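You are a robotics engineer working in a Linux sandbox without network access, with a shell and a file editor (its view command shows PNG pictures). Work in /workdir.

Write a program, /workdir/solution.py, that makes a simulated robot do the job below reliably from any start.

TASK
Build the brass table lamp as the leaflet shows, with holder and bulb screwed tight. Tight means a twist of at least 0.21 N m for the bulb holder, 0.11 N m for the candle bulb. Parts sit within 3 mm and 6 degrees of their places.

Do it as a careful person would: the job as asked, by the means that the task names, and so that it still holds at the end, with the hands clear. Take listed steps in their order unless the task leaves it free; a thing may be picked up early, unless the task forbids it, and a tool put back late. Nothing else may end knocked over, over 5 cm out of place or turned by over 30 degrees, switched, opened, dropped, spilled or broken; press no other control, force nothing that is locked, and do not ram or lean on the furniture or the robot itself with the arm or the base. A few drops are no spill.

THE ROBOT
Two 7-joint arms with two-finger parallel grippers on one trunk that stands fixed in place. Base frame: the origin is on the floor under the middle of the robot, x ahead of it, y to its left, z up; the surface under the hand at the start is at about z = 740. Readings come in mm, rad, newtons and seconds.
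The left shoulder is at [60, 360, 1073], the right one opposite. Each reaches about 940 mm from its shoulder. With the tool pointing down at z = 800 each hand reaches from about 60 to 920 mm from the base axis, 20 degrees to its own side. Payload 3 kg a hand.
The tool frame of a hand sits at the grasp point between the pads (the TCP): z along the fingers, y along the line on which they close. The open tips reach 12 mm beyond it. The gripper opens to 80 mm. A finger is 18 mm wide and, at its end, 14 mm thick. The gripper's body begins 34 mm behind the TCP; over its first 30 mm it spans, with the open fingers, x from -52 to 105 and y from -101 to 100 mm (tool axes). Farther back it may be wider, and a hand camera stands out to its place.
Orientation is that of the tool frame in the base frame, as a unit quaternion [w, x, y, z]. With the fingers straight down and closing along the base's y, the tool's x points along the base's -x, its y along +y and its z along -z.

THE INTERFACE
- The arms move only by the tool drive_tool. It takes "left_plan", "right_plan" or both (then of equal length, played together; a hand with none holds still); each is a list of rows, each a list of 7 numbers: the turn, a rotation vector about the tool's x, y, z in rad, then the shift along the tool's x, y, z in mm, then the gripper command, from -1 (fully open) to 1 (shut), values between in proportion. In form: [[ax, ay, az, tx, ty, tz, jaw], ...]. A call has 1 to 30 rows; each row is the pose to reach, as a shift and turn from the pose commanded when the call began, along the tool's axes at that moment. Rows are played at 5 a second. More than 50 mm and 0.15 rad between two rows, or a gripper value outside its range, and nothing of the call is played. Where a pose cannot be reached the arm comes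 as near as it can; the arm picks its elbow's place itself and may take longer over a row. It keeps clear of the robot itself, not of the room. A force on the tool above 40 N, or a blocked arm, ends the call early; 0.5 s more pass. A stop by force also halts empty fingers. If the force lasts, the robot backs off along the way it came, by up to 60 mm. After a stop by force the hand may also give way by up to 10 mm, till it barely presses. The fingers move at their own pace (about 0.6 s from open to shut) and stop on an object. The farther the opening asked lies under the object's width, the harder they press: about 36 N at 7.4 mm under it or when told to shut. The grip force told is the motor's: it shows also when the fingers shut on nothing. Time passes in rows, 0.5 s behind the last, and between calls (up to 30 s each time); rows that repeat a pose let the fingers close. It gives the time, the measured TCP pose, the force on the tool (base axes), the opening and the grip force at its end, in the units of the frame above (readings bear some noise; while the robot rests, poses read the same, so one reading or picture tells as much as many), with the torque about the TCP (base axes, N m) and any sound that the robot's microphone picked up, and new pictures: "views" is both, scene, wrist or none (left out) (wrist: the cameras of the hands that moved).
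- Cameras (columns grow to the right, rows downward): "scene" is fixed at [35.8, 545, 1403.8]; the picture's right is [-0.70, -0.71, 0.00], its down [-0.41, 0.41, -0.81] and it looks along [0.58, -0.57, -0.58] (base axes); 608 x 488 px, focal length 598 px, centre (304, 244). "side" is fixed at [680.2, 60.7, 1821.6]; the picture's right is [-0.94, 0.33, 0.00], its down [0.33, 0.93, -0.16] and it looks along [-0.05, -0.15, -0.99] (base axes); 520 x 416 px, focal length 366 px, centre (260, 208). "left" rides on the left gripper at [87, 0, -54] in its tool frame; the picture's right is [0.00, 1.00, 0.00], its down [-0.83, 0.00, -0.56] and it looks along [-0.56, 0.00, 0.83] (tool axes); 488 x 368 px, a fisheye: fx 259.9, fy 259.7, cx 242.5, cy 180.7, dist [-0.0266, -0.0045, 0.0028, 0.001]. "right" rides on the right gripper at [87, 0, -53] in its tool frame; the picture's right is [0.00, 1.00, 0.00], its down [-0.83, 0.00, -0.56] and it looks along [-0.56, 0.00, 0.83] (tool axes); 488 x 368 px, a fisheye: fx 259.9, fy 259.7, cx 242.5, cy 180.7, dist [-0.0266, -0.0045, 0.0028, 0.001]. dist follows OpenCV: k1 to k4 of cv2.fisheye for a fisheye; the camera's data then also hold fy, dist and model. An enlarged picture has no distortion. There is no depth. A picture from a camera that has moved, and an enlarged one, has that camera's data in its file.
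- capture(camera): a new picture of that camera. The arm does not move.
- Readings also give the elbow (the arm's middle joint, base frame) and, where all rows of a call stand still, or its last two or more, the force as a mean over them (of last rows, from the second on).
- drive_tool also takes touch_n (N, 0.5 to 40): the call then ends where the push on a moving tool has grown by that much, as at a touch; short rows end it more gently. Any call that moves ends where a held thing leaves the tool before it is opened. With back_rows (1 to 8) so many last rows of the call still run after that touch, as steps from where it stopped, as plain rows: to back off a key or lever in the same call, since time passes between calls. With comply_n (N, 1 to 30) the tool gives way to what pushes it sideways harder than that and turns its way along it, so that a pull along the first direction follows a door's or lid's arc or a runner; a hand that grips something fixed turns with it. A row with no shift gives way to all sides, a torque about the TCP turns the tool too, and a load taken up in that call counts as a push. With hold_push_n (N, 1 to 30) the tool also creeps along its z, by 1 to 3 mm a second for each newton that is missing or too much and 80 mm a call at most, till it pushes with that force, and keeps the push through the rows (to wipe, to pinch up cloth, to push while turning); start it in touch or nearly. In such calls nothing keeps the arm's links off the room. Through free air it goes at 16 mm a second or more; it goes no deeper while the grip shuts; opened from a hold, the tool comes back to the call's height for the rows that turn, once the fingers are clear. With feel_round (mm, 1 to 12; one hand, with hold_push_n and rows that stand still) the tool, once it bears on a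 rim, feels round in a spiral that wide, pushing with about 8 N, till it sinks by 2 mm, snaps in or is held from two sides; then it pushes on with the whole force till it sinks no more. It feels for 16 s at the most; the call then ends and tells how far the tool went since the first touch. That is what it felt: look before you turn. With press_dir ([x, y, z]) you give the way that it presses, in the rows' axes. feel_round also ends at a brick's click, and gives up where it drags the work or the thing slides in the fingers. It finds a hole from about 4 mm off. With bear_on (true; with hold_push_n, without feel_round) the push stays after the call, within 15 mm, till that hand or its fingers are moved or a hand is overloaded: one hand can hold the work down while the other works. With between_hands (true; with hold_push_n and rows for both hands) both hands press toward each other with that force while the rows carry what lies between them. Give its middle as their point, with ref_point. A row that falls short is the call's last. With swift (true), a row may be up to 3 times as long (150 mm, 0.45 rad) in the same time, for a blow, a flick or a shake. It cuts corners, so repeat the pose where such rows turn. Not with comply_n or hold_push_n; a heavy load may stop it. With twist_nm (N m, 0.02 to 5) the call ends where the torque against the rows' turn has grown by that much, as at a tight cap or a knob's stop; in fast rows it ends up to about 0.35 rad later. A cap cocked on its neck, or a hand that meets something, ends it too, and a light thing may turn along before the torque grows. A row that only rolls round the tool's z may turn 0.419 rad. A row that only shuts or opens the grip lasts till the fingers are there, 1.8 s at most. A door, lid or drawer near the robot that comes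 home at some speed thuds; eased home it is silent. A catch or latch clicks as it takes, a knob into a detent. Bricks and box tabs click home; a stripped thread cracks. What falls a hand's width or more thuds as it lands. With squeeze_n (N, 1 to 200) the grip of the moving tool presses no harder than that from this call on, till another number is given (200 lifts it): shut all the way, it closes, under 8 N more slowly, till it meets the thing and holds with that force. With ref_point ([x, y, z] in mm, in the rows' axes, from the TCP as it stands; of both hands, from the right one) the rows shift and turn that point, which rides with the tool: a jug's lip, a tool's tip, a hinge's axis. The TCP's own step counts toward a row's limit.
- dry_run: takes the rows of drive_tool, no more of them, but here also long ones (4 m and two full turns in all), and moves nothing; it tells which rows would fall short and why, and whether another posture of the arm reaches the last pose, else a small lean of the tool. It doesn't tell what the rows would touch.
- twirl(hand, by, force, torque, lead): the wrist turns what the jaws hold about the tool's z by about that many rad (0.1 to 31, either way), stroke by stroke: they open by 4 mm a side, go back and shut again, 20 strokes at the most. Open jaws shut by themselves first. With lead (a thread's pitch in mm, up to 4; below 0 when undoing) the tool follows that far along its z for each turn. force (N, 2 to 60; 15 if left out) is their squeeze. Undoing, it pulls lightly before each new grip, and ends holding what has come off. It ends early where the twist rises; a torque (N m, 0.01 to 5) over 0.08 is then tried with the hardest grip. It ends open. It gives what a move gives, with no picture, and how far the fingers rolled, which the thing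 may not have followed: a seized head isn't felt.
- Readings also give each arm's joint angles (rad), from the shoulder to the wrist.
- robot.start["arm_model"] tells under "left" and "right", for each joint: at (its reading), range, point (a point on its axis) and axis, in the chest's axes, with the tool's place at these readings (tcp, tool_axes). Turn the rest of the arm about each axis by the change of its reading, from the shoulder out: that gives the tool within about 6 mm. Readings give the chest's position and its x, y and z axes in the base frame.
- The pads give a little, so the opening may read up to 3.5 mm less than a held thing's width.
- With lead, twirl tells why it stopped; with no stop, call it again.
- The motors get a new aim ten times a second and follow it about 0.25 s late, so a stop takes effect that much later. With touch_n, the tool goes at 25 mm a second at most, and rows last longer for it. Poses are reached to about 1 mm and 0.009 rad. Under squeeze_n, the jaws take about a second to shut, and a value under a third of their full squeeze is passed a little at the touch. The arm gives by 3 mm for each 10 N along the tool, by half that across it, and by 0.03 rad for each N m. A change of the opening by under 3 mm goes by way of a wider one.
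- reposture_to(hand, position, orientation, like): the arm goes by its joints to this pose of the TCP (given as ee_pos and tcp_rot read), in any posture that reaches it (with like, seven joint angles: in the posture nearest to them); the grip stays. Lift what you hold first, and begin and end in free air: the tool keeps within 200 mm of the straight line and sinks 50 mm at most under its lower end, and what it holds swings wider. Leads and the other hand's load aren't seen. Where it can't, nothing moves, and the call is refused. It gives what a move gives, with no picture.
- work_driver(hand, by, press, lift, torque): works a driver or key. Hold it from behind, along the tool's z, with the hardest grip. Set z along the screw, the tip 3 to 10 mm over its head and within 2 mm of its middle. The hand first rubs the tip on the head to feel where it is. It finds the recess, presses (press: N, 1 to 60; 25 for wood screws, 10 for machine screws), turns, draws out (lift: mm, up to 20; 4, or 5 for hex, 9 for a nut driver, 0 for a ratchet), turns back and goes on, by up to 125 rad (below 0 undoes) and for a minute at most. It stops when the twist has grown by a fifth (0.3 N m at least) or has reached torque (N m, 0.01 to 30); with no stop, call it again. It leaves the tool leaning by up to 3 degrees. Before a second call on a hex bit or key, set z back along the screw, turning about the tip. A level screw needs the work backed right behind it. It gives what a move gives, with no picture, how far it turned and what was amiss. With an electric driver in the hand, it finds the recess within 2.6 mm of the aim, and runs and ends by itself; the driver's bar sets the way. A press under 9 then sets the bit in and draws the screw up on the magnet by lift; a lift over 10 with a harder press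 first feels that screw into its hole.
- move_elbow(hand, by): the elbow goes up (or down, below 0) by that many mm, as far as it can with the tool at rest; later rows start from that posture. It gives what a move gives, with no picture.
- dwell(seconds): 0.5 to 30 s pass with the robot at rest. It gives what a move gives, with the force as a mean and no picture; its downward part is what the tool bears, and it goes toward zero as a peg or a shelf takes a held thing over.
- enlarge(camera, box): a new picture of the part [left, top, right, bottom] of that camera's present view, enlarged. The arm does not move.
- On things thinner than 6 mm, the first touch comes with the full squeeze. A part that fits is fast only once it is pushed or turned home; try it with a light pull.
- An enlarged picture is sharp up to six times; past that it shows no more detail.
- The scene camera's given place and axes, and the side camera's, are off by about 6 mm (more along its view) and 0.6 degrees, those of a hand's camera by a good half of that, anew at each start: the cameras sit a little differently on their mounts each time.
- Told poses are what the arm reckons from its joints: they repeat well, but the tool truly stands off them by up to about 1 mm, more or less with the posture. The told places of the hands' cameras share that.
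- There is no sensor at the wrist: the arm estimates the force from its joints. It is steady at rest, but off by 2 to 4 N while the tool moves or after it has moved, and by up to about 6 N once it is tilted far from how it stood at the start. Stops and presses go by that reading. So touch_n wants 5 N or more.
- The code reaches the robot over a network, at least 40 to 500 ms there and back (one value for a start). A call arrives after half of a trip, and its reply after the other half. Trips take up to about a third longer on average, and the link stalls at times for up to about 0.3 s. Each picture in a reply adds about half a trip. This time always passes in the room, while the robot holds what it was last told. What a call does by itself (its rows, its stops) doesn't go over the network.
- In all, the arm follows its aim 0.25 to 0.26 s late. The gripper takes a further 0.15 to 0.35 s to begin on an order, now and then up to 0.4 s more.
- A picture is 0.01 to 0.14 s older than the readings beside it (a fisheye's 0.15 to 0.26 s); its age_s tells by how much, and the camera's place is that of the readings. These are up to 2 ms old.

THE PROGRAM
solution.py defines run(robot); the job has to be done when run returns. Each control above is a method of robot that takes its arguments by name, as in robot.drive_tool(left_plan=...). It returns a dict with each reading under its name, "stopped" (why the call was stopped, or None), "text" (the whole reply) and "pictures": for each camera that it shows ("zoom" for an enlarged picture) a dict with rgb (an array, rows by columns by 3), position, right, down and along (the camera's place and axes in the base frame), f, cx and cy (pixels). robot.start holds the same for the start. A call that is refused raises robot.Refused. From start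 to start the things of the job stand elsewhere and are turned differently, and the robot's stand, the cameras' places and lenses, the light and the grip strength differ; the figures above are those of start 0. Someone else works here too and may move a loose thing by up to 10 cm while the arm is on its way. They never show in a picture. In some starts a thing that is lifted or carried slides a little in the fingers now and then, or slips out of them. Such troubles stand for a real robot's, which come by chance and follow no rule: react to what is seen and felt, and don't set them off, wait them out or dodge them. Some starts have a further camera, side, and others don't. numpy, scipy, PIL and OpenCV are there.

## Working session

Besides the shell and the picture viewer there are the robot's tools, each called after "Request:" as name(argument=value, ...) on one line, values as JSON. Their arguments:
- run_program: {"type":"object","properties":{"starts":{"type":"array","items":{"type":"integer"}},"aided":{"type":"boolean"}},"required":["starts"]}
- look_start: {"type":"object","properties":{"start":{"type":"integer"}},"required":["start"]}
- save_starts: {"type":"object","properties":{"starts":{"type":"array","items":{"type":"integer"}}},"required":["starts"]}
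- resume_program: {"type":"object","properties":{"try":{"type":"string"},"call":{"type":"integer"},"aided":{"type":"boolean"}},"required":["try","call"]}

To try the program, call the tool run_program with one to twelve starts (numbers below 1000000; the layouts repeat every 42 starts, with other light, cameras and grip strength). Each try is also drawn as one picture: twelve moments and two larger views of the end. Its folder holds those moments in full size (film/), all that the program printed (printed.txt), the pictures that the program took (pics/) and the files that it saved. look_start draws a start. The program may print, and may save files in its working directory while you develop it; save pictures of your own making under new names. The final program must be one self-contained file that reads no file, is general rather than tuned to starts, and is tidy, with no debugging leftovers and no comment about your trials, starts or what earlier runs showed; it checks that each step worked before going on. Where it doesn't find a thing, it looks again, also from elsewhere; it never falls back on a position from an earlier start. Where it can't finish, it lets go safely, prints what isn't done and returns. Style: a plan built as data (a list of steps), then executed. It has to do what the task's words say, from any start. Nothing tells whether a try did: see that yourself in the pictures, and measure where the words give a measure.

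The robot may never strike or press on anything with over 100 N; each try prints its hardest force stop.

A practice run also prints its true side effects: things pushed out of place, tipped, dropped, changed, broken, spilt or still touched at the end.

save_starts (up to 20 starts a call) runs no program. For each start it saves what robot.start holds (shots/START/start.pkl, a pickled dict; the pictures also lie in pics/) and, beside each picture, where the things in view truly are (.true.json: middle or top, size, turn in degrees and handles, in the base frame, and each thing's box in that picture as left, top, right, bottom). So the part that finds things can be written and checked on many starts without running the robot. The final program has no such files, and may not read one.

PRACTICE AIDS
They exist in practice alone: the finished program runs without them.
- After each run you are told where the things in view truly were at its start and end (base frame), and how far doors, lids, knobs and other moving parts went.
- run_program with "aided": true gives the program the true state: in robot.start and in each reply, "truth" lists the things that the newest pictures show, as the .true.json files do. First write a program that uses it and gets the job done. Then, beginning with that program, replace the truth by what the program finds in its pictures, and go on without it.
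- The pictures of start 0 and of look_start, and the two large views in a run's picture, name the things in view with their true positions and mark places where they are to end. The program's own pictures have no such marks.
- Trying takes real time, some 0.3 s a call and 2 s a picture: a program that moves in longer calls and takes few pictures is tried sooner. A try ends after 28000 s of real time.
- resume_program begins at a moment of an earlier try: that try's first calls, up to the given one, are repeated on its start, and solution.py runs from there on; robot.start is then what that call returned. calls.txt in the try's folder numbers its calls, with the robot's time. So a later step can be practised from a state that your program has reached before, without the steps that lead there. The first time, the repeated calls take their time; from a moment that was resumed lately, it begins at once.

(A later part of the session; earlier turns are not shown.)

```bash
cd /workdir; for d in runs/042_start*; do echo "== $d"; grep -i 'search_held\|SAB\|search_grip' $d/log.txt | cut -c1-200 | head -40; done
```

```text
== runs/042_start378
 101  224.4    SAB collar slid 8.4 swung 18.5
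 110  235.1    search_held 5.6s score 0.57 collar at [567.9  -6.3 923.1] tilt 18.7 | err [  0.9   0.7 -50.9] true tilt 18
 147  312.7    SAB column slid 13.3 swung -0.3
 156  323.3    search_held 5.8s score 0.66 column at [567.9  -7.1 935.2] tilt 0.1 | err [  0.9  -0.1 -50.8] true tilt 0
 199  424.0    SAB bead slid 6.7 swung 6.9
 208  434.3    search_held 4.2s bead none
 250  523.2    SAB sleeve slid 11.4 swung 5.9
 257  536.3    search_held 5.3s sleeve none
 266  554.7    search_held 5.5s sleeve none
 306  635.5    SAB cup slid 3.6 swung -8.8
 315  647.9    search_held 5.6s cup none
 355  738.9    SAB bulb holder slid 4.8 swung 6.6
 364  750.0    search_held 7.3s score 0.59 bulb holder at [566.8  -9.2 937.8] tilt 7.6 | err [  0.8  -0.2 -51.2] true tilt 7
 423  971.9    SAB bulb slid 11.6 swung 14.6
 432  982.7    search_held 5.7s score 0.48 bulb at [567.9  -7.4 974.6] tilt 15.4 | err [  0.9  -0.4 -51.4] true tilt 15
 490 1181.4    SAB chimney slid 7.6 swung 10.7
 554 1306.2    SAB chimney slid 3.8 swung -23.1
 563 1319.3    search_held 4.2s score 0.62 chimney at [ 570.2    8.5 1061.5] tilt 23.3 | err [  0.2  -0.5 -50.5] true tilt 23
 570 1336.1    search_held 4.5s chimney none
 579 1353.1    search_held 4.7s chimney none
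 661 1519.6    SAB shade slid 11.3 swung 18.7
 668 1533.4    search_held 5.5s shade none
 699 1603.5    SAB shade slid 6.1 swung -27.7
 705 1612.2    search_held 5.0s score 0.57 shade at [348.1  11.  810.7] tilt 26.7 | err [  1.1  -0.  -48.3] true tilt 27
 713 1634.2    search_held 5.2s shade none
 722 1653.1    search_held 5.7s shade none
== runs/042_start380
 109  202.2    search_held 5.7s collar none
 223  417.3    search_held 5.5s column none
 271  495.9    search_held 6.6s bead none
 319  585.0    search_held 4.1s score 0.85 sleeve at [680.4  17.6 930.8] tilt 0.5 | err [  0.4  -0.4 -50.2] true tilt 0
 366  667.8    search_held 4.8s cup none
 407  764.5    search_held 5.8s bulb holder none
 445  854.9    search_held 6.9s bulb holder none
 543 1126.4    search_held 5.1s bulb none
 617 1319.5    search_held 4.5s chimney none
 664 1396.5    search_held 5.2s shade none
== runs/042_start385
 154  317.8    SAB collar slid 3.4 swung -6.1
 163  326.5    search_held 6.5s collar none
 202  393.4    SAB column slid 4.7 swung 14.9
 211  402.5    search_held 3.3s column none
 249  482.4    SAB bead slid 10.6 swung -8.4
 258  491.6    search_held 6.5s score 0.42 bead at [558.4 -92.5 923.4] tilt 7.2 | err [  0.4   0.5 -50.6] true tilt 8
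 297  570.9    SAB sleeve slid 12.1 swung 10.7
 304  582.0    search_held 5.1s score 0.73 sleeve at [ 380.1 -439.8 1092. ] tilt 9.6 | err [  0.1   0.2 -51. ] true tilt 10
 313  596.9    search_held 4.5s sleeve none
 348  659.1    SAB cup slid 13.7 swung 15.7
 357  667.1    search_held 4.8s score 0.43 cup at [557.8 -94.1 913.8] tilt 15.3 | err [ -0.2  -0.1 -50.2] true tilt 16
 507  763.2    SAB bulb holder slid 12.4 swung -18.1
 513  770.2    search_held 7.0s score 0.61 bulb holder at [338.6  -0.7 772. ] tilt 17.7 | err [ -0.4   0.3 -51. ] true tilt 18
 541  827.9    SAB bulb holder slid 11.2 swung -0.2
 547  832.1    search_held 7.0s score 0.57 bulb holder at [340.    0.3 774.5] tilt 0.6 | err [ -0.    0.3 -50.5] true tilt 0
 573  884.9    SAB bulb holder slid 5.5 swung -22.3
 583  897.1    search_held 7.3s score 0.51 bulb holder at [555.3 -94.  938.2] tilt 21.8 | err [ -0.7  -0.  -50.8] true tilt 22
 591  920.3    search_held 7.0s score 0.62 bulb holder at [ 380.5 -440.3 1086.7] tilt 0.1 | err [  0.5  -0.3 -51.3] true tilt 0
 600  936.9    search_held 8.3s bulb holder none
 660 1145.3    SAB bulb slid 13.5 swung -7.8
 669 1153.9    search_held 5.7s score 0.35 bulb at [557.8 -93.3 972.7] tilt 7.9 | err [  0.8   0.7 -50.3] true tilt 8
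 735 1335.3    SAB chimney slid 9.7 swung 20.7
 744 1343.9    search_held 4.7s score 0.37 chimney at [ 555.7 -109.2 1054.8] tilt 21.2 | err [ -0.3  -1.2 -50.2] true tilt 21
 751 1358.4    search_held 4.6s chimney none
 760 1372.5    search_held 4.7s chimney none
 795 1435.2    SAB shade slid 4.4 swung 6.1
 804 1445.4    search_held 5.6s shade none
== runs/042_start389
 108  203.6    search_held 5.5s collar none
 153  274.9    search_held 5.8s column none
 200  358.8    search_held 5.5s bead none
 247  445.1    search_held 4.4s sleeve none
 346  631.2    search_held 5.0s cup none
 397  723.2    search_held 5.9s bulb holder none
 478  939.5    search_held 6.3s bulb none
 556 1130.8    search_held 4.1s chimney none
 601 1209.0    search_held 5.2s shade none
== runs/042_start392
 100  220.7    SAB collar slid 13.6 swung -1.8
 109  231.9    search_held 6.1s score 0.59 collar at [598.7 -92.3 918.5] tilt 2.0 | err [  0.7  -0.3 -50.5] true tilt 2
 154  326.1    SAB column slid 9.5 swung -8.2
 163  337.5    search_held 5.9s score 0.66 column at [599.9 -90.2 939.6] tilt 8.3 | err [  0.9  -0.2 -49.4] true tilt 8
 203  424.2    SAB bead slid 3.1 swung 8.3
 212  436.0    search_held 5.4s bead none
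 250  516.6    SAB sleeve slid 6.2 swung -14.8
 259  528.4    search_held 4.5s score 0.77 sleeve at [598.5 -94.7 925.6] tilt 15.6 | err [  0.5  -0.7 -49.4] true tilt 15
 297  610.8    SAB cup slid 10.1 swung -26.4
 306  623.2    search_held 6.0s score 0.42 cup at [597.9 -89.8 918.7] tilt 26.9 | err [ -0.1   1.2 -50.3] true tilt 27
 314  645.6    search_held 6.0s cup none
 323  664.2    search_held 5.7s cup none
 361  750.9    SAB bulb holder slid 11.5 swung 17.6
 367  758.5    search_held 6.0s bulb holder none
 453  960.7    SAB bulb holder slid 4.9 swung 14.0
 462  972.9    search_held 7.9s bulb holder none
 521 1193.8    SAB bulb slid 5.9 swung 19.4
 530 1205.4    search_held 5.8s score 0.42 bulb at [599.3 -93.3 977.5] tilt 19.6 | err [  0.3  -0.3 -50.5] true tilt 20
 597 1415.7    SAB chimney slid 4.0 swung 7.5
 607 1431.2    search_held 5.6s chimney none
 740 1693.0    SAB shade slid 6.2 swung -12.0
 747 1704.5    search_held 5.3s shade none
 801 1807.3    SAB shade slid 3.9 swung 1.5
 810 1818.5    search_held 6.2s shade none
== runs/042_start398
 103  201.8    SAB collar slid 4.8 swung -3.2
 112  209.3    search_held 5.4s collar none
 152  294.0    SAB column slid 3.9 swung -13.3
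 162  309.1    search_held 5.3s column none
 202  384.2    SAB bead slid 9.7 swung 7.0
 211  395.6    search_held 5.7s score 0.74 bead at [602.2  33.4 935. ] tilt 2.5 | err [ -0.8   0.4 -50. ] true tilt 4
 247  466.4    SAB sleeve slid 7.6 swung -19.0
 257  481.3    search_held 5.5s score 0.87 sleeve at [601.9  24.1 923.9] tilt 19.2 | err [ -0.1   1.1 -50.1] true tilt 19
 303  567.9    SAB cup slid 8.6 swung 5.0
 312  575.8    search_held 5.3s cup none
 350  647.6    SAB bulb holder slid 5.4 swung 25.2
 356  655.1    search_held 6.2s bulb holder none
 387  714.4    SAB bulb holder slid 6.9 swung 17.5
 393  719.2    search_held 6.4s score 0.63 bulb holder at [361.2   1.5 779.4] tilt 17.6 | err [  0.2   0.5 -49.6] true tilt 17
 419  768.0    SAB bulb holder slid 6.2 swung 0.3
 428  776.2    search_held 7.7s score 0.63 bulb holder at [601.3  23.7 937. ] tilt 0.0 | err [  0.3   0.7 -51. ] true tilt 0
 503  985.4    SAB bulb slid 6.2 swung -2.4
 512  994.1    search_held 6.5s bulb none
 574 1177.5    SAB chimney slid 12.1 swung 20.7
 584 1188.6    search_held 4.6s score 0.47 chimney at [ 603.4   38.9 1053.1] tilt 21.1 | err [  0.4  -0.1 -49.9] true tilt 21
 591 1203.8    search_held 4.9s chimney none
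 600 1217.7    search_held 4.6s chimney none
 636 1279.5    SAB shade slid 7.4 swung -4.8
 642 1286.4    search_held 5.8s shade none
 670 1337.0    SAB shade slid 8.2 swung -23.5
 676 1343.5    search_held 6.0s score 0.58 shade at [349.5  -9.9 808.4] tilt 22.8 | err [  0.5  -0.9 -47.6] true tilt 23
 684 1363.6    search_held 5.6s shade none
 693 1379.2    search_held 5.5s shade none
== runs/042_start400
 100  195.6    SAB collar slid 13.7 swung 15.9
 109  205.1    search_held 5.7s score 0.65 collar at [662.4  57.2 918. ] tilt 16.1 | err [  0.4  -0.8 -51. ] true tilt 16
 198  357.1    SAB column slid 13.0 swung -16.6
 207  365.7    search_held 4.4s score 0.69 column at [662.7  52.3 936.6] tilt 15.8 | err [ -0.3  -1.7 -50.4] true tilt 16
 250  445.3    SAB bead slid 9.6 swung 22.2
 259  454.6    search_held 5.8s score 0.60 bead at [662.5  57.3 924.4] tilt 22.5 | err [  0.5  -0.7 -51.6] true tilt 22
 267  472.8    search_held 6.6s bead none
 276  489.1    search_held 5.7s bead none
 312  565.1    SAB sleeve slid 7.2 swung -21.0
 322  577.8    search_held 3.7s score 0.80 sleeve at [662.4  54.8 922.9] tilt 21.0 | err [  1.4  -1.2 -50.1] true tilt 21
 329  591.8    search_held 4.1s sleeve none
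 338  605.4    search_held 4.2s sleeve none
 378  671.9    SAB cup slid 6.3 swung -25.0
 387  680.7    search_held 5.2s score 0.49 cup at [663.2  59.5 922.5] tilt 25.2 | err [  1.2   1.5 -49.5] true tilt 25
 395  697.1    search_held 4.9s cup none
 405  713.2    search_held 5.4s cup none
 440  779.2    SAB bulb holder slid 12.5 swung -21.5
 446  786.7    search_held 6.4s score 0.69 bulb holder at [388.1  -0.9 773.8] tilt 21.6 | err [  0.1  -1.9 -49.2] true tilt 22
 453  807.0    search_held 8.1s score 0.71 bulb holder at [ 380.1  439.4 1087.1] tilt 0.7 | err [  2.1  -0.6 -50.9] true tilt 0
 462  825.1    search_held 6.4s bulb holder none
 532 1039.8    SAB bulb slid 6.2 swung 21.1
 542 1052.2    search_held 5.1s score 0.53 bulb at [660.1  57.3 980.4] tilt 21.1 | err [  0.1   0.3 -50.6] true tilt 21
 549 1069.4    search_held 5.7s bulb none
 559 1086.1    search_held 5.0s bulb none
 662 1350.3    SAB chimney slid 8.4 swung -17.6
 672 1364.4    search_held 4.4s chimney none
== runs/042_start402
 107  185.3    search_held 5.9s collar none
 156  266.8    search_held 5.8s column none
 203  348.0    search_held 5.1s bead none
 247  416.7    search_held 4.9s sleeve none
 294  489.6    search_held 6.9s cup none
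 339  574.2    search_held 6.8s score 0.64 bulb holder at [632.3  -7.  942.3] tilt 0.1 | err [  0.3  -0.  -50.7] true tilt 0
 420  799.5    search_held 5.9s bulb none
 499  983.5    search_held 4.8s chimney none
 543 1058.7    search_held 6.9s shade none
== runs/042_start406
 100  186.1    SAB collar slid 4.4 swung 13.8
 109  195.7    search_held 6.0s collar none
 151  274.1    SAB column slid 12.7 swung 24.2
 160  283.2    search_held 5.7s score 0.84 column at [423.6 -44.3 937. ] tilt 24.6 | err [  0.6   0.7 -51. ] true tilt 25
 167  299.6    search_held 6.0s column none
 177  316.8    search_held 5.5s column none
 216  391.7    SAB bead slid 6.9 swung 22.4
 225  400.5    search_held 4.1s score 0.49 bead at [422.4 -50.8 926.5] tilt 22.4 | err [  1.4   0.2 -51.5] true tilt 23
 233  416.8    search_held 5.6s bead none
 243  433.6    search_held 5.4s bead none
 283  503.9    SAB sleeve slid 11.4 swung 19.1
 290  514.0    search_held 5.2s score 0.79 sleeve at [ 380.5  439.6 1092. ] tilt 0.1 | err [  1.5   0.6 -50. ] true tilt 0
 300  530.3    search_held 5.1s sleeve none
 337  599.5    SAB cup slid 6.5 swung 24.7
 346  608.5    search_held 5.1s score 0.44 cup at [423.1 -49.2 922.2] tilt 24.8 | err [  1.1   0.8 -50.8] true tilt 25
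 354  625.7    search_held 5.1s cup none
 415  728.9    SAB cup slid 7.5 swung -2.1
 424  737.7    search_held 4.1s cup none
 462  812.6    SAB bulb holder slid 6.9 swung -15.2
 469  821.6    search_held 8.2s score 0.67 bulb holder at [599.3 -48.4 779.7] tilt 15.1 | err [ -0.7  -0.4 -50.3] true tilt 15
 540  968.2    SAB bulb holder slid 7.7 swung -13.6
 546  975.0    search_held 7.9s score 0.67 bulb holder at [619.8 -58.6 778.3] tilt 13.2 | err [ -0.2   0.4 -49.7] true tilt 13
 572 1034.4    SAB bulb holder slid 5.1 swung 3.7
 581 1042.8    search_held 6.8s bulb holder none
 647 1262.3    SAB bulb slid 6.5 swung 2.0
 656 1270.9    search_held 6.5s bulb none
 732 1466.4    SAB chimney slid 7.8 swung 11.9
 741 1475.3    search_held 5.0s score 0.52 chimney at [ 420.7  -58.8 1056. ] tilt 11.5 | err [ -0.3   0.2 -50. ] true tilt 12
 777 1541.6    SAB shade slid 11.1 swung -14.2
 783 1548.3    search_held 5.8s score 0.58 shade at [597.7 -55.7 800. ] tilt 11.6 | err [  0.7  -0.7 -50. ] true tilt 12
 809 1595.8    SAB shade slid 9.0 swung -21.3
 816 1608.6    search_held 5.2s shade none
 845 1660.2    SAB shade slid 3.0 swung -13.9
 854 1669.6    search_held 4.6s shade none
== runs/042_start414
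 124  283.2    search_held 7.8s score 0.44 bulb holder at [710.3 -10.7 784.1] tilt 1.0 | err [  0.3   0.3 -50.9] true tilt 1
 171  403.3    search_held 3.6s score 0.37 chimney at [ 394.7 -188.9  812.7] tilt 14.5 | err [-15.3   0.1 -58.3] true tilt 180
 209  473.1    search_held 5.9s collar none
 259  553.5    search_held 5.1s column none
 303  630.4    search_held 6.2s bead none
 351  713.0    search_held 4.3s sleeve none
 400  790.6    search_held 5.7s cup none
 446  876.3    search_held 7.4s bulb holder none
 516 1089.2    search_held 6.7s bulb none
 584 1274.4    search_held 5.0s chimney none
 628 1349.4    search_held 5.8s shade none
== runs/042_start415
 111  228.7    search_held 5.2s collar none
 154  306.8    search_held 5.9s column none
 197  393.7    search_held 3.9s bead none
 240  472.2    search_held 4.8s sleeve none
 287  556.0    search_held 6.1s cup none
 338  659.3    search_held 6.5s bulb holder none
 405  891.4    search_held 6.6s bulb none
 471 1091.0    search_held 5.0s chimney none
 518 1178.2    search_held 5.5s shade none
== runs/042_start417
  98  180.9    SAB collar slid 7.3 swung 8.4
 107  189.8    search_held 5.9s collar none
 147  259.7    SAB column slid 8.8 swung 25.7
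 156  269.3    search_held 5.8s score 0.86 column at [516.8 -48.2 941.7] tilt 25.9 | err [ -0.2  -1.2 -50.3] true tilt 26
 163  284.8    search_held 5.4s column none
 172  299.1    search_held 5.8s column none
 208  369.0    SAB bead slid 8.1 swung 26.1
 217  377.2    search_held 4.2s score 0.43 bead at [517.3 -41.3 926.8] tilt 25.7 | err [  1.3   0.7 -49.2] true tilt 26
 225  393.3    search_held 5.8s bead none
 235  409.5    search_held 5.5s bead none
 271  481.9    SAB sleeve slid 12.4 swung -21.5
 278  493.2    search_held 5.1s score 0.79 sleeve at [ 380.5 -440.2 1091.6] tilt 0.2 | err [  0.5  -0.2 -50.4] true tilt 0
 284  502.9    search_held 4.6s sleeve none
 293  516.6    search_held 4.7s sleeve none
 332  584.7    SAB cup slid 8.2 swung -10.1
 341  594.1    search_held 5.1s cup none
 384  667.3    SAB bulb holder slid 3.8 swung -27.1
 394  677.8    search_held 6.2s score 0.61 bulb holder at [515.9 -38.4 938.9] tilt 27.3 | err [ -0.1   0.6 -51.1] true tilt 28
 401  696.4    search_held 7.2s score 0.66 bulb holder at [ 379.7 -440.2 1086.1] tilt 0.2 | err [  0.7  -0.2 -50.9] true tilt 0
 410  712.7    search_held 6.4s bulb holder none
 477  916.8    SAB bulb slid 5.7 swung 13.9
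 486  924.9    search_held 5.8s score 0.50 bulb at [518.1 -38.6 981.5] tilt 14.8 | err [  0.1   0.4 -50.5] true tilt 14
 550 1108.1    SAB chimney slid 9.6 swung 6.7
 560 1119.2    search_held 4.2s chimney none
 598 1185.3    SAB shade slid 13.2 swung 7.4
 604 1191.8    search_held 6.2s shade none
 633 1238.2    SAB shade slid 8.6 swung -1.0
 639 1242.1    search_held 6.1s shade none
 665 1286.0    SAB shade slid 3.8 swung -27.5
 672 1294.7    search_held 5.5s score 0.59 shade at [ 462.2 -245.4  812. ] tilt 27.7 | err [  1.2  -0.4 -51. ] true tilt 28
 680 1313.7    search_held 5.6s shade none
 689 1329.2    search_held 6.1s shade none
```

```bash
cd /workdir; sed -n 140,200p runs/042_start414/log.txt | cut -c1-230; echo ======; sed -n 625,760p runs/042_start400/log.txt | cut -c1-230
```

```text
  42   77.9 unwind
  43   80.0    unwound right [ 380.1 -440.1 1099.8] [-13. -41.  -1. 152.  -1.  69. -13.]
  58   97.7    fit_pose 0.1s score 0.77 foot at [514.  -33.2 817.6] tilt 0.0 | err [ 1.   1.8 -3.4] true tilt 0
  58   97.7    fit_pose 0.0s score 0.64 foot at [514.  -33.3 817.7] tilt 0.2 | err [ 1.   1.7 -3.3] true tilt 0
  58   97.7    fit_pose 0.1s score 0.72 foot at [515.6 -34.5 817.5] tilt 0.0 | err [ 2.6  0.5 -3.5] true tilt 0
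  58   97.7    fit_pose 0.0s score 0.62 foot at [515.4 -34.7 817.6] tilt 0.4 | err [ 2.4  0.3 -3.4] true tilt 0
  58   97.7    fit_pose 0.1s score 0.78 foot at [514.9 -37.  817.1] tilt 0.0 | err [ 1.9 -2.  -3.9] true tilt 0
  58   97.7    fit_pose 0.0s score 0.69 foot at [514.6 -37.1 817.4] tilt 0.4 | err [ 1.6 -2.1 -3.6] true tilt 0
  58   97.7    fit_pose 0.1s score 0.85 foot at [511.8 -38.6 816.5] tilt 0.0 | err [-1.2 -3.6 -4.5] true tilt 0
  58   97.7    fit_pose 0.0s score 0.67 foot at [511.7 -38.3 816.9] tilt 0.4 | err [-1.3 -3.3 -4.1] true tilt 0
  58   97.7    fit_pose 0.1s score 0.81 foot at [509.3 -36.8 816.7] tilt 0.0 | err [-3.7 -1.8 -4.3] true tilt 0
  58   97.7    fit_pose 0.0s score 0.64 foot at [509.3 -36.5 816.7] tilt 0.4 | err [-3.7 -1.5 -4.3] true tilt 0
  58   97.7    fit_pose 0.4s score 0.65 foot at [512.6 -35.4 820.5] tilt 0.0 | err [-0.4 -0.4 -0.5] true tilt 0
  58   97.7 survey
  68  119.7 unwind
  69  121.7    unwound left [ 379.9  440.2 1100.3] [-13. -41.  -1. 152.  -1.  69. -13.]
  77  132.6    sightings 1.9s score 0.59 leaflet at [936.  -68.  872.5] tilt 0.0 | err [-33.   -4.   -0.5] true tilt 0
  77  132.6    fit_pose 0.1s score 0.22 leaflet at [954.2 -64.1 872.5] tilt 0.0 | err [-14.8  -0.1  -0.5] true tilt 0
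  77  132.6    fit_pose 0.1s score 0.22 leaflet at [954.8 -64.1 872.5] tilt 0.0 | err [-14.2  -0.1  -0.5] true tilt 0
  77  132.6    fit_pose 0.1s score 0.21 leaflet at [953.1 -60.9 872.5] tilt 0.0 | err [-15.9   3.1  -0.5] true tilt 0
  77  132.6    fit_pose 0.1s score 0.22 leaflet at [954.2 -64.1 872.5] tilt 0.0 | err [-14.8  -0.1  -0.5] true tilt 0
  77  132.6    fit_pose 0.1s score 0.16 leaflet at [948.  -67.1 872.5] tilt 0.0 | err [-21.   -3.1  -0.5] true tilt 0
  77  132.6    fit_pose 0.1s score 0.19 leaflet at [ 944.4 -134.7  872.5] tilt 0.0 | err [-24.6 -70.7  -0.5] true tilt 0
  77  132.6    fit_pose 0.1s score 0.17 leaflet at [ 943.7 -132.4  872.5] tilt 0.0 | err [-25.3 -68.4  -0.5] true tilt 0
  77  132.6    fit_pose 0.1s score 0.10 leaflet at [ 948.  -119.5  872.5] tilt 0.0 | err [-21.  -55.5  -0.5] true tilt 0
  77  132.6    fit_pose 0.1s score 0.10 leaflet at [956.4  -7.8 872.5] tilt 0.0 | err [-12.6  56.2  -0.5] true tilt 0
  77  132.6    fit_pose 0.1s score 0.14 leaflet at [961.3  -1.4 872.5] tilt 0.0 | err [-7.7 62.6 -0.5] true tilt 0
  77  132.6    fit_pose 0.1s score 0.13 leaflet at [937.5 -17.3 872.5] tilt 0.0 | err [-31.5  46.7  -0.5] true tilt 0
  77  132.6    fit_pose 0.1s score 0.07 leaflet at [869.9 -68.7 872.5] tilt 0.0 | err [-99.1  -4.7  -0.5] true tilt 0
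  77  132.6    fit_pose 0.1s score 0.11 leaflet at [876.8 -67.4 872.5] tilt 0.0 | err [-92.2  -3.4  -0.5] true tilt 0
  77  132.6    fit_pose 0.1s score 0.12 leaflet at [882.7 -66.9 872.5] tilt 0.0 | err [-86.3  -2.9  -0.5] true tilt 0
  77  132.6    fit_pose 0.1s score 0.08 leaflet at [ 855.7 -127.5  872.5] tilt 0.0 | err [-113.3  -63.5   -0.5] true tilt 0
  77  132.6    fit_pose 0.1s score 0.09 leaflet at [ 881.8 -140.1  872.5] tilt 0.0 | err [-87.2 -76.1  -0.5] true tilt 0
  77  132.6    fit_pose 0.1s score 0.11 leaflet at [ 893.2 -138.9  872.5] tilt 0.0 | err [-75.8 -74.9  -0.5] true tilt 0
  77  132.6    fit_pose 0.1s score 0.09 leaflet at [868.5 -19.3 872.5] tilt 0.0 | err [-100.5   44.7   -0.5] true tilt 0
  77  132.6    fit_pose 0.1s score 0.09 leaflet at [870.3 -12.9 872.5] tilt 0.0 | err [-98.7  51.1  -0.5] true tilt 0
  77  132.6    fit_pose 0.1s score 0.08 leaflet at [874.   -7.3 872.5] tilt 0.0 | err [-95.   56.7  -0.5] true tilt 0
  77  132.6    fit_pose 0.1s score 0.14 leaflet at [1004.8  -71.4  872.5] tilt 0.0 | err [35.8 -7.4 -0.5] true tilt 0
  77  132.6    fit_pose 0.1s score 0.39 leaflet at [973.  -63.8 872.5] tilt 0.0 | err [ 4.   0.2 -0.5] true tilt 0
  77  132.6    fit_pose 0.1s score 0.23 leaflet at [983.4 -55.2 872.5] tilt 0.0 | err [14.4  8.8 -0.5] true tilt 0
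  77  132.6    fit_pose 0.1s score 0.11 leaflet at [1005.1 -126.6  872.5] tilt 0.0 | err [ 36.1 -62.6  -0.5] true tilt 0
  77  132.6    fit_pose 0.1s score 0.23 leaflet at [ 981.7 -131.3  872.5] tilt 0.0 | err [ 12.7 -67.3  -0.5] true tilt 0
  77  132.6    fit_pose 0.1s score 0.20 leaflet at [ 982.9 -118.5  872.5] tilt 0.0 | err [ 13.9 -54.5  -0.5] true tilt 0
  77  132.6    fit_pose 0.1s score 0.14 leaflet at [997.4   0.9 872.5] tilt 0.0 | err [28.4 64.9 -0.5] true tilt 0
  77  132.6    fit_pose 0.1s score 0.18 leaflet at [979.8 -17.4 872.5] tilt 0.0 | err [10.8 46.6 -0.5] true tilt 0
  77  132.6    fit_pose 0.1s score 0.11 leaflet at [997.8 -20.7 872.5] tilt 0.0 | err [28.8 43.3 -0.5] true tilt 0
  77  132.6    fit_pose 0.1s score 0.20 leaflet at [953.3 -59.6 872.5] tilt 0.0 | err [-15.7   4.4  -0.5] true tilt 0
  77  132.6    fit_pose 0.1s score 0.22 leaflet at [954.8 -64.1 872.5] tilt 0.0 | err [-14.2  -0.1  -0.5] true tilt 0
  77  132.6    fit_pose 0.1s score 0.22 leaflet at [953.5 -64.2 872.5] tilt 0.0 | err [-15.5  -0.2  -0.5] true tilt 0
  77  132.6    fit_pose 0.1s score 0.19 leaflet at [ 944.4 -132.5  872.5] tilt 0.0 | err [-24.6 -68.5  -0.5] true tilt 0
  77  132.6    fit_pose 0.1s score 0.16 leaflet at [ 944.5 -130.3  872.5] tilt 0.0 | err [-24.5 -66.3  -0.5] true tilt 0
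  77  132.6    fit_pose 0.1s score 0.13 leaflet at [ 947.1 -112.9  872.5] tilt 0.0 | err [-21.9 -48.9  -0.5] true tilt 0
  77  132.6    fit_pose 0.1s score 0.12 leaflet at [959.2  -7.8 872.5] tilt 0.0 | err [-9.8 56.2 -0.5] true tilt 0
  77  132.6    fit_pose 0.1s score 0.16 leaflet at [962.5   5.8 872.5] tilt 0.0 | err [-6.5 69.8 -0.5] true tilt 0
  77  132.6    fit_pose 0.1s score 0.12 leaflet at [948.5 -11.  872.5] tilt 0.0 | err [-20.5  53.   -0.5] true tilt 0
  77  132.6    fit_pose 0.1s score 0.08 leaflet at [873.5 -66.6 872.5] tilt 0.0 | err [-95.5  -2.6  -0.5] true tilt 0
  77  132.6    fit_pose 0.1s score 0.10 leaflet at [879.  -62.4 872.5] tilt 0.0 | err [-90.    1.6  -0.5] true tilt 0
  77  132.6    fit_pose 0.1s score 0.12 leaflet at [883.5 -66.3 872.5] tilt 0.0 | err [-85.5  -2.3  -0.5] true tilt 0
  77  132.6    fit_pose 0.1s score 0.07 leaflet at [ 870.6 -120.3  872.5] tilt 0.0 | err [-98.4 -56.3  -0.5] true tilt 0
  77  132.6    fit_pose 0.1s score 0.09 leaflet at [ 885.7 -130.   872.5] tilt 0.0 | err [-83.3 -66.   -0.5] true tilt 0
  77  132.6    fit_pose 0.1s score 0.11 leaflet at [ 891.2 -129.   872.5] tilt 0.0 | err [-77.8 -65.   -0.5] true tilt 0
======
```

```bash
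cd /workdir; cat dev/src/60_work.py
```

```text
# --------------------------------------------------------------------------- the work

@dataclass(frozen=True)
class Thread:
    """How a part is screwed."""
    lead: float             # mm a turn
    play: float             # how far above its seat the part stands before it is turned
    tight: float            # the twist that the task asks for, N m
    nudge: float            # degrees by which it is tightened between two readings


@dataclass(frozen=True)
class Step:
    """One step of the plan: a method of Workshop, and what it is to work on."""
    title: str
    action: object
    part: Thing = None
    seat: float = 0.0       # height of the part's lower end over the table, in the finished lamp
    thread: Thread = None
    leeway: float = 2.6     # how far off its place the part may seem to be


class Workshop:
    """The two hands, what is known of the worktop, and the things that can be done there."""

    def __init__(self, robot):
        self.link = Link(robot)
        self.hands = [Hand(self.link, "left", 1), Hand(self.link, "right", -1)]
        self.bounds = WORKTOP
        self.poses = {}         # where each thing is that is known and not in a hand
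        self.lamp = [FOOT]      # what the lamp consists of so far
        self.shunned = []       # tool poses in which the present part could not be taken
        self.delivered = False  # whether the present part may be on the lamp already
        self.spun = False       # whether the last attempt has spun it home on its thread
        self.elsewhere = 0      # how far aside from the usual places the present attempt looks from

    # Getting about

    def obstacles(self):
        return Obstacles(self.poses)

    def make_way(self, hand):
        self.park(next(other for other in self.hands if other is not hand))

    def go(self, hand, goal):
        self.make_way(hand)
        hand.travel(self.obstacles().route(hand, goal))

    def reaches(self, hand, stations):
        self.make_way(hand)
        return hand.can_pass(stations)

    def park(self, hand):
        """Take a hand to rest. An arm whose joints do not let it follow the path goes on by them."""
        if not hand.is_at(hand.rest):
            if not hand.follow(self.obstacles().route(hand, hand.rest)) and self.link.readings["stopped"]:
                raise Trouble(f"the {hand.name} arm has met something")
            hand.unwind()

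    def nearest_hand(self, point):
        return min(self.hands, key=lambda hand: np.linalg.norm(point - hand.shoulder))

    def laden_hand(self):
        return next((hand for hand in self.hands if hand.grip), None)

    # Looking

    def screens(self, thing, hand=None):
        """The solids that may hide a thing."""
        solids = [(other.shape, pose) for other, pose in self.poses.items()
                  if other is not thing and isinstance(other.shape, Solid)
                  and np.linalg.norm((pose.p - self.poses[thing].p)[:2]) < 200]
        return solids + (hand.load(hand.pose) if hand else [])

    def choose_view(self, hand, thing, options):
        """The best of some tool poses from which to look at a thing, or None."""
        obstacles, lens = self.obstacles(), hand.view(hand.lens)
        points = self.poses[thing].outward(thing.shape.corners)
        screens = [] if thing is FOOT else self.screens(thing)

        def extra(pose):
            if np.isinf(hand.strain(pose)) or obstacles.gaps(hand, pose, hand.gap, hand.grip).min() < 12:
                return np.inf
            lens.tool = pose
            seen = lens.sees(points, lens.project(points))
            for solid, place in screens + hand.load(pose):
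                seen &= ~solid.hides(place.inward(points), place.inward(lens.camera.p))
            return hand.strain(pose) + 20 * (1 - seen.mean()) ** 2

        return first_in_reach(cheapest(options, extra), lambda pose: self.reaches(hand, [pose]))

    def look_round(self, hand, thing, sides, point=None):
        """Bring the hand's camera to look at a thing from some sides in turn, pausing at each."""
        point = self.poses[thing].outward(thing.shape.middle) if point is None else point
        if hand.yaw(hand.pose) > hand.easy_yaw(point):
            sides = sides[::-1]
        for side in sides:
            yaws = [(abs(off) / 30, side + off + 25 * self.elsewhere) for off in (-30, -15, 0, 15, 30)]
            pose = self.choose_view(hand, thing, viewpoints(hand, point, yaws))
            if pose:
                self.go(hand, pose)
                yield

    def outline(self, *things):
        return np.vstack([self.poses[thing].outward(thing.shape.corners) for thing in things])

    def survey(self):
        """Wide pictures of the whole worktop."""
        views, shift = [], 80 * self.elsewhere
        for hand in sorted(self.hands, key=lambda hand: -np.linalg.norm(hand.pose.p - hand.rest.p)):
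            for x, y, pitch in SURVEY:
                R = pointing(0, turn(Y * np.radians(pitch)) @ -Z)
                self.go(hand, Pose([x, (y + shift) * hand.side, 1140] - R @ hand.camera.mount.p, R))
                views.append(hand.wide_view())
            if hand.camera.grey is None:
                hand.camera.grey = table_grey(views[-len(SURVEY):])
        return views

    def middle(self, thing):
        return self.poses[thing].outward(thing.shape.middle)

    def covers(self, thing, points):
        """Whether these places are taken by a thing, or hidden behind it if it is the leaflet."""
        if thing is LEAFLET:
            x, y, _ = np.moveaxis(self.poses[thing].inward(points), -1, 0)
            return (x > 0) & (np.abs(y) < 215 + 0.5 * x)
        return np.linalg.norm((points - self.middle(thing))[..., :2], axis=-1) < thing.shape.radius

    def has_room(self, thing, points, anywhere=False):
        """Whether a thing can be at these places: on the table and, as a rule, not where its like are."""
        room = within(self.bounds, points, np.array([8, 50]))
        for other in self.poses:
            alike = isinstance(other.shape, Sheet) == isinstance(thing.shape, Sheet) and not anywhere
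            if other is not thing and (other is LEAFLET or alike):
                room &= ~self.covers(other, points)
        return room

    def search(self, views, thing, near=None, anywhere=False):
        """Where wide views show a thing, best first."""
        def allowed(points):
            room = self.has_room(thing, points, anywhere)
            return room if near is None else room & (np.linalg.norm((points - near)[..., :2], axis=-1) < 140)

        fits = [fit for fit in sightings(views, thing, allowed)
                if fit.score > 0.1 and allowed(fit.pose.outward(thing.shape.middle))]
        if fits and isinstance(thing.shape, Sheet):
            return [fit_sheet(views, thing.shape, [fit.pose for fit in fits[:2]])]
        return fits

    def note(self, thing, pose):
        """Record where a thing is; what is mounted on the foot goes with it."""
        if thing is FOOT:
            pose = Pose.along([*pose.p[:2], TABLE], Z)
            for part in self.lamp[1:]:
                self.poses[part] = self.poses[part].shifted(pose.p - self.poses[FOOT].p)
        self.poses[thing] = pose

    def find_missing(self, views, things):
        """Note where wide views show those of some things that are not known, the surest finds first."""
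        for least in (0.6, 0.4, 0):
            finds = [(fit, thing) for thing in things if thing not in self.poses
                     for fit in self.search(views, thing) if fit.score > least]
            for fit, thing in sorted(finds, key=lambda find: -find[0].score):
                if thing not in self.poses and self.has_room(thing, fit.pose.outward(thing.shape.middle)):
                    self.note(thing, fit.pose)

    def recheck(self, views, things):
        """Follow those things that wide views show better elsewhere, both by colour and by edges."""
        def edges(thing, pose):
            return fit_pose(views, thing.shape, pose, WIDE, keeping(pose)).score

        for thing in things:
            pose, middle = self.poses[thing], self.middle(thing)[None]
            if sum(view.sees(middle, view.project(middle))[0] for view in views) >= min(len(views), 2):
                score = match_outline(views, thing, [pose], 5)[0].score
                for fit in self.search(views, thing, middle[0])[:1] if score < 0.3 else []:
                    if fit.score > score + 0.15 and edges(thing, fit.pose) > edges(thing, pose):
                        self.note(thing, fit.pose)

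    def unmounted(self, but=None):
        return [thing for thing in self.poses if thing is not but and thing not in self.lamp[1:]]

    def on_lamp(self, part):
        return part in self.poses and np.linalg.norm((self.middle(part) - self.poses[FOOT].p)[:2]) < 15

    def confirm(self, part, pose):
        """Look closely at a place where a part may be. Tell whether it is there, and note how it lies."""
        self.poses[part] = pose
        place = self.middle(part)
        rivals = [other for other in self.unmounted(but=part) if other.holds and self.covers(other, place)]
        rivals = {other: self.poses.pop(other) for other in rivals}
        hand, close, wide = self.nearest_hand(place), [], []
        reach = np.linalg.norm([part.shape.radius, part.shape.middle[2]])
        for _ in self.look_round(hand, part, (-85, 0, 85)):
            close.append(hand.close_view(place + reach * np.vstack([np.eye(3), -np.eye(3)]), 15))
            wide.append(hand.wide_view())
        screens = self.screens(part)
        fits = {thing: identify(close, thing, place, screens) for thing in (part, *rivals) if close}
        del self.poses[part]
        self.poses.update(rivals)
        if not fits or best_of(fits.values()) is not fits[part] or fits[part].score < IDENTIFIED:
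            return False
        self.poses = {thing: known for thing, known in self.poses.items() if thing not in rivals}
        self.poses[part] = fits[part].pose
        self.recheck(wide, [thing for thing in self.unmounted(but=part)
                            if np.linalg.norm(self.middle(thing) - place) < 330])
        return True

    def locate(self, part):
        """Find out exactly where a loose part is: where it was last seen, or else anywhere."""
        if self.on_lamp(part) or (part in self.poses and self.confirm(part, self.poses[part])):
            return
        views, tried = self.survey(), []
        self.recheck(views, self.unmounted())
        for anywhere in (False, True):
            for fit in self.search(views, part, anywhere=anywhere):
                place = fit.pose.outward(part.shape.middle)
                if all(np.linalg.norm(place - other) > 15 for other in tried):
                    tried.append(place)
                    if self.confirm(part, fit.pose):
                        return self.find_missing(views, [other for other in PARTS if other not in self.lamp])
        self.delivered = True
        raise Trouble(f"the {part.name} is not to be seen")

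    def calibrate(self, hand):
        """Find the camera's true place on the hand from how it sees the foot from several sides."""
        known, sides, fits = self.poses[FOOT], (-110, -55, 0, 55, 110), []
        views = [hand.close_view(self.outline(FOOT), 15) for _ in self.look_round(hand, FOOT, sides)]
        for view in views:
            fit = fit_pose([view], FOOT.shape, known, COARSE + (1.5, 1), standing(TABLE, 0.1))
            fits.append(fit_pose([view], FOOT.shape, fit.pose, FINE[2:], free))
        good = [(view, fit.pose) for view, fit in zip(views, fits) if fit.score > 0.3]
        if len(good) < 3:
            raise Trouble("the foot is not where it was")
        hand.camera.mount = fit_mount(*zip(*good))
        self.note(FOOT, fit_pose(views, FOOT.shape, known, COARSE + FINE, standing(TABLE)).pose)

    def get_bearings(self, _step):
        """Set up the cameras and find out where everything is."""
        self.poses.clear()
        views = self.survey()
        self.bounds = table_bounds(views)
        for things in ([LEAFLET], [FOOT]):
            self.find_missing(views, things)
        if FOOT not in self.poses:
            raise Trouble("the foot is not to be seen")
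        for hand in self.hands[::-1]:
            self.calibrate(hand)
        views = self.survey()
        self.poses.pop(LEAFLET, None)
        for things in ([LEAFLET], [PEG_BOARD], [PARTS_BOARD], PARTS):
            self.find_missing(views, things)

    # Taking parts and putting them down

    def table_goals(self, part, near):
        return table_goals(part, free_places(part, self.obstacles(), self.bounds, near))

    def aim(self, hand, part):
        """By how much a part is off its known place, as the hand sees it from just above."""
        pose, views = self.poses[part], [hand.close_view(self.outline(part), 10)]
        fit = best_of(fit_pose(views, part.shape, pose, reaches, keeping(pose), self.screens(part))
                      for reaches in (FINE, ROUGH + FINE))
        if fit.score < 0.25 or np.linalg.norm(fit.pose.p - pose.p) > 5:
            raise Trouble(f"the {part.name} is not where it was")
        return (fit.pose.p - pose.p) * [1, 1, 0]

    def grasp(self, part, goals, loose=True):
        """Grip a part whose pose is known in a way that suits the first possible of some goals.

        Give the hand that holds it, or None if there is no such way.
        """
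        obstacles, pose = self.obstacles(), self.poses[part]
        picks = (choose_pick(self.hands, part, pose, goal, obstacles, self.shunned, self.reaches)
                 for goal in goals)
        hand, grip, tool = next(filter(None, picks), (None,) * 3)
        if not hand:
            return None
        side = obstacles.entry(hand, tool, grip.opening)
        hand.open(grip.opening)
        self.shunned.append(tool)
        self.go(hand, tool.shifted(STAND_OFF * side))
        if loose:
            tool = tool.shifted(self.aim(hand, part))
        hand.move(tool.shifted((STAND_OFF - 4) * side))
        if not hand.sink(tool, 2):
            raise Trouble(f"the fingers met something beside the {part.name}")
        hand.settle(tool)
        hand.shut(grip, part.squeeze)
        self.shunned.clear()
        del self.poses[part]
        return hand

    def take(self, part, goals):
        hand = self.grasp(part, goals)
        if hand:
            hand.move(hand.pose.shifted(25 * Z), 10)
        return hand

    def make_room(self, part):
        """Move aside a loose part that stands so near that it may keep the fingers from this one."""
        tree = cKDTree(self.poses[part].outward(part.shape.skin))
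        gaps = {other: tree.query(self.outline(other))[0].min() for other in self.unmounted(but=part)
                if other.holds and not self.on_lamp(other)}
        for other in sorted((other for other in gaps if gaps[other] < 90), key=gaps.get):
            self.locate(other)
            hand = self.take(other, self.table_goals(other, self.poses[other].p))
            if hand:
                return self.put_down(hand)
        raise Trouble(f"there is no way to take the {part.name}")

    def search_grip(self, hand, rival):
        """Look for a held part that may have slipped far, against two backgrounds. Give a fit or None."""
        views, tool = [hand.wide_view()], hand.pose
        hand.move(hand.drawn_in(tool.shifted(50 * Z), max(hand.span(tool), 700)))
        views.append(hand.wide_view())
        views[1].tool = tool
        return search_held(views, hand.grip.part.shape, tool * hand.grip.held, tool, rival)

    def measure_grip(self, hand):
        """See how the part really sits in the fingers. Small offsets are partly errors of the picture."""
        part, held, tool = hand.grip.part, hand.grip.held, hand.pose
        view = hand.close_view((tool * held).outward(part.shape.corners), 8)
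        fit = fit_held([view], part.shape, tool * held, tool)
        if fit.score < HELD_FAST:
            fit = self.search_grip(hand, fit.pose) or fit
        if fit.score > 0.2:
            seen = tool.inverse() * fit.pose
            offset = seen.outward(part.shape.middle) - held.outward(part.shape.middle)
            doubt = np.array([0.35, 0.2, 1]) * np.exp(-(np.linalg.norm(offset) / 2.5) ** 4)
            hand.grip = replace(hand.grip, held=seen.shifted(-doubt * offset))
            if angle(seen.axis, held.axis) > 20:
                raise Trouble(f"the {part.name} has swung round in the fingers")

    def choose_placing(self, hand, goal):
        ranked = goal.placings(hand, hand.grip, self.obstacles())
        return first_in_reach(ranked, lambda pose: self.reaches(hand, [goal.above(hand.grip, pose), pose]))

    def let_go(self, hand):
        """Open the fingers and rise clear of the part."""
        part = hand.grip.part
        self.poses[part] = hand.pose * hand.grip.held
        hand.open(hand.grip.opening)
        hand.move(hand.pose.shifted(40 * Z), 12)

    def put_down(self, hand):
        """Put the held part on a free place of the table."""
        for goal in self.table_goals(hand.grip.part, hand.pose.p):
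            pose = self.choose_placing(hand, goal)
            if pose:
                target = pose * hand.grip.held
                self.go(hand, goal.above(hand.grip, pose))
                self.measure_grip(hand)
                pose = hand.holding_at(target)
                hand.move(pose.shifted(10 * Z))
                if not hand.sink(pose.shifted(-1.5 * Z), 7):
                    raise Trouble(f"the {hand.grip.part.name} met something above the table")
                return self.let_go(hand)
        raise Trouble(f"there is no place to put the {hand.grip.part.name} down")

    # Mounting parts

    def seat(self, step):
        return self.poses[FOOT].shifted(step.seat * Z)

    def lamp_goals(self, step):
        """How a part may be put on the lamp. One that is to be screwed is best held from straight above."""
        rod = ROD_TOP - step.seat if step.part in RINGS else 0
        goal = Goal([(0, self.seat(step))], self.outline(*self.lamp)[:, 2].max() + 20, 95,
                    min(rod - 20, 80), rod, tuple(self.lamp))
        return [replace(goal, lean=3.5), goal] if step.thread else [goal]

    def fetch(self, step):
        """Get the step's part into a hand that can mount it as it holds it.

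        Give that hand and the pose in which it is to let the part go.
        """
        part = step.part
        if self.laden_hand():
            self.measure_grip(self.laden_hand())
        for _ in range(8):
            hand = self.laden_hand()
            if not hand:
                self.locate(part)
                if not self.take(part, self.lamp_goals(step) + self.table_goals(part, self.poses[part].p)):
                    self.make_room(part)
                continue
            usable = hand.grip.part is part and hand.grip.jams < 2
            pose = usable and self.choose_placing(hand, self.lamp_goals(step)[-1])
            if pose:
                return hand, pose
            self.put_down(hand)
        raise Trouble(f"no grip on the {part.name} suits")

    def note_foot(self, views, hand=None):
        """Note where close views show the foot; look for it all over the worktop if they do not."""
        known, screens = self.poses[FOOT], self.screens(FOOT, hand)
        for shift in [0 * X] + [far * heading(yaw) for far in (10, 20) for yaw in range(0, 360, 600 // far)]:
            fit = fit_pose(views, FOOT.shape, known.shifted(shift), WIDE + FINE, standing(TABLE), screens)
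            if fit.score > 0.3:
                return self.note(FOOT, fit.pose)
        views = self.survey()
        for fit in self.search(views, FOOT, known.p, anywhere=True)[:1]:
            self.note(FOOT, fit.pose)
        self.recheck(views, self.unmounted(but=FOOT))
        raise Trouble("the foot is not where it was")

    def measure_foot(self, hand, hover):
        """See where the foot is now, from as near to the hovering pose as the hand's load allows.

        If it seems to have stayed where it was, the new sight and the earlier ones count alike.
        """
        known, sidesteps = self.poses[FOOT], np.array([0, -100, 100, -160, 160]) + 45 * self.elsewhere
        yaws = [(2, yaw) for yaw in range(-90, 91, 45)]
        options = [(abs(aside) / 60, hover.shifted(aside * hover.R[:, 1])) for aside in sidesteps]
        options += viewpoints(hand, known.p + 50 * Z, yaws, sidesteps)
        self.go(hand, self.choose_view(hand, FOOT, options) or hover)
        self.note_foot([hand.close_view(self.outline(FOOT), 10)], hand)
        moved = self.poses[FOOT].p - known.p
        if np.linalg.norm(moved) < 3.5:
            self.note(FOOT, known.shifted(moved / 2))

    def lower_onto_lamp(self, step):
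        """Bring the step's part over the lamp and lower it as far as it goes. Give the hand that holds it."""
        hand, pose = self.fetch(step)
        goal, seat = self.lamp_goals(step)[-1], self.seat(step)
        hover, rise = goal.above(hand.grip, pose), (pose * hand.grip.held).p[2] - seat.p[2]
        self.delivered = True
        self.measure_foot(hand, hover)
        self.go(hand, hover.shifted(self.seat(step).p - seat.p))
        self.measure_grip(hand)
        seated = hand.holding_at(self.seat(step))
        rise = max(rise, goal.least_rise(hand.grip))
        end = seated.p[2] + rise + (step.thread.play if step.thread else 0)
        hand.settle(goal.above(hand.grip, seated).shifted(-14 * Z))
        beyond = 3 if rise < 1 else 0
        for last in (False, True):
            down = hand.sink(Pose(np.r_[hand.pose.p[:2], end - beyond], hand.pose.R), beyond + 3)
            if down or (hand.pose * hand.grip.held).p[2] < seat.p[2] + goal.rod - 10:
                return hand
            if not last:
                hand.feel_in()
        hand.grip = replace(hand.grip, jams=hand.grip.jams + 1)
        raise Trouble(f"the {step.part.name} does not go down into place")

    def offset(self, step):
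        """By how many millimetres and degrees the step's part is off its place."""
        pose = self.poses[step.part]
        seated = self.seat(step).outward(step.part.shape.middle)
        return np.linalg.norm(self.middle(step.part) - seated), angle(pose.axis, Z)

    def inspect(self, step):
        """See where on the lamp the step's part is, if it is there at all. Tell whether it is in place."""
        part, views = step.part, []
        point = self.poses[FOOT].p + 0.6 * (step.seat + part.shape.height) * Z
        hand = min(self.hands, key=lambda hand: np.linalg.norm(hand.pose.p - point))
        for sides in ((-45, 45), (-100, 0, 100)):
            self.poses[part] = self.seat(step)
            for _ in self.look_round(hand, part, sides, point):
                views.append(hand.close_view(self.outline(FOOT, part), 10))
            self.note_foot(views)
            known = self.poses[FOOT]
            foot = fit_pose(views, FOOT.shape, known, FINE, standing(TABLE, 0.1), self.screens(FOOT))
            fit = fit_mounted(views, part.shape, self.seat(step), self.screens(part))
            self.poses[part] = fit.pose.shifted(known.p - foot.pose.p)
            off, lean = self.offset(step)
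            if fit.score > RECOGNISED and off < step.leeway and lean < 4.5:
                self.poses[part] = self.seat(step)
                return True
        if fit.score < RECOGNISED or not self.on_lamp(part):
            del self.poses[part]
        return False

    def recall(self, step):
        """Look at the lamp if an attempt may have left the step's part there. Tell whether it is in place."""
        placed = self.delivered and not self.laden_hand() and self.inspect(step)
        self.delivered = False
        return placed

    def accept(self, step):
        self.lamp.append(step.part)
        self.delivered = self.spun = False

    def put_on(self, step):
        if not self.recall(step):
            self.let_go(self.lower_onto_lamp(step))
            if not self.inspect(step):
                raise Trouble(f"the {step.part.name} is not in its place")
        self.accept(step)

    def on_thread(self, step):
        """Whether the step's part stands with its lower end on its thread, however far it is screwed."""
        if step.part not in self.poses:
            return False
        x, y, z = self.seat(step).inward(self.poses[step.part].p)
        return np.hypot(x, y) < 4 and z < step.thread.play + 3 and angle(self.poses[step.part].axis, Z) < 12

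    def grip_on_thread(self, step):
        """Get the step's part onto its thread and into a hand that holds it from straight above."""
        part = step.part
        self.recall(step)
        if not self.on_thread(step):
            hand = self.lower_onto_lamp(step)
            if hand.grip.axial:
                return hand
            self.let_go(hand)
            self.inspect(step)
            if not self.on_thread(step):
                raise Trouble(f"the {part.name} does not stay on its thread")
        self.delivered = True
        self.poses[part] = self.poses[FOOT].shifted((self.poses[part].p[2] - TABLE) * Z)
        hand = self.grasp(part, self.lamp_goals(step)[:1], loose=False)
        if not hand:
            raise Trouble(f"there is no way to grip the {part.name} on the lamp")
        return hand

    def screw_in(self, step):
        """Spin a part home and tighten it. If only the tightening failed last time, do just that anew."""
        part, thread = step.part, step.thread
        hand = self.grip_on_thread(step)
        grip, self.poses[part] = hand.grip, hand.pose * hand.grip.held
        if self.spun:
            hand.open(grip.opening)
        elif not any(hand.twirl(15, thread.lead, thread.tight + 0.04) for _ in range(3)):
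            raise Trouble(f"the {part.name} does not come home")
        self.spun = not self.spun
        twist = hand.tighten(grip, thread.nudge, thread.tight + 0.25)
        hand.move(hand.pose.shifted(40 * Z), 12)
        if twist < thread.tight + 0.08 or not self.inspect(step):
            raise Trouble(f"the {part.name} is not tight in its place")
        print(f"The {part.name} is tight at {twist:.2f} N m.")
        self.accept(step)

    def clear_away(self, _step=None):
        for hand in self.hands:
            self.park(hand)

    # Carrying out the plan

    def back_off(self):
        """Raise the hands clear of the things and take them to rest."""
        for hand in self.hands:
            if hand.pose.p[2] < 1000:
                hand.follow(hand.way(hand.pose, hand.pose.shifted(max(900 - hand.pose.p[2], 30) * Z), 20))
        self.clear_away()

    def do(self, step):
        """Carry out a step, trying again after a trouble. Tell whether it is done."""
        for elsewhere in ATTEMPTS:
            self.elsewhere = elsewhere
            try:
                self.back_off()
                step.action(self, step)
                return True
            except (Trouble, np.linalg.LinAlgError) as trouble:
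                print(f"{step.title}: {trouble}.")
        return False

    def give_up(self):
        """Put down whatever is held and take the hands away."""
        for _ in range(3):
            with suppress(Trouble):
                self.back_off()
                if self.laden_hand():
                    self.put_down(self.laden_hand())
                return self.clear_away()
```

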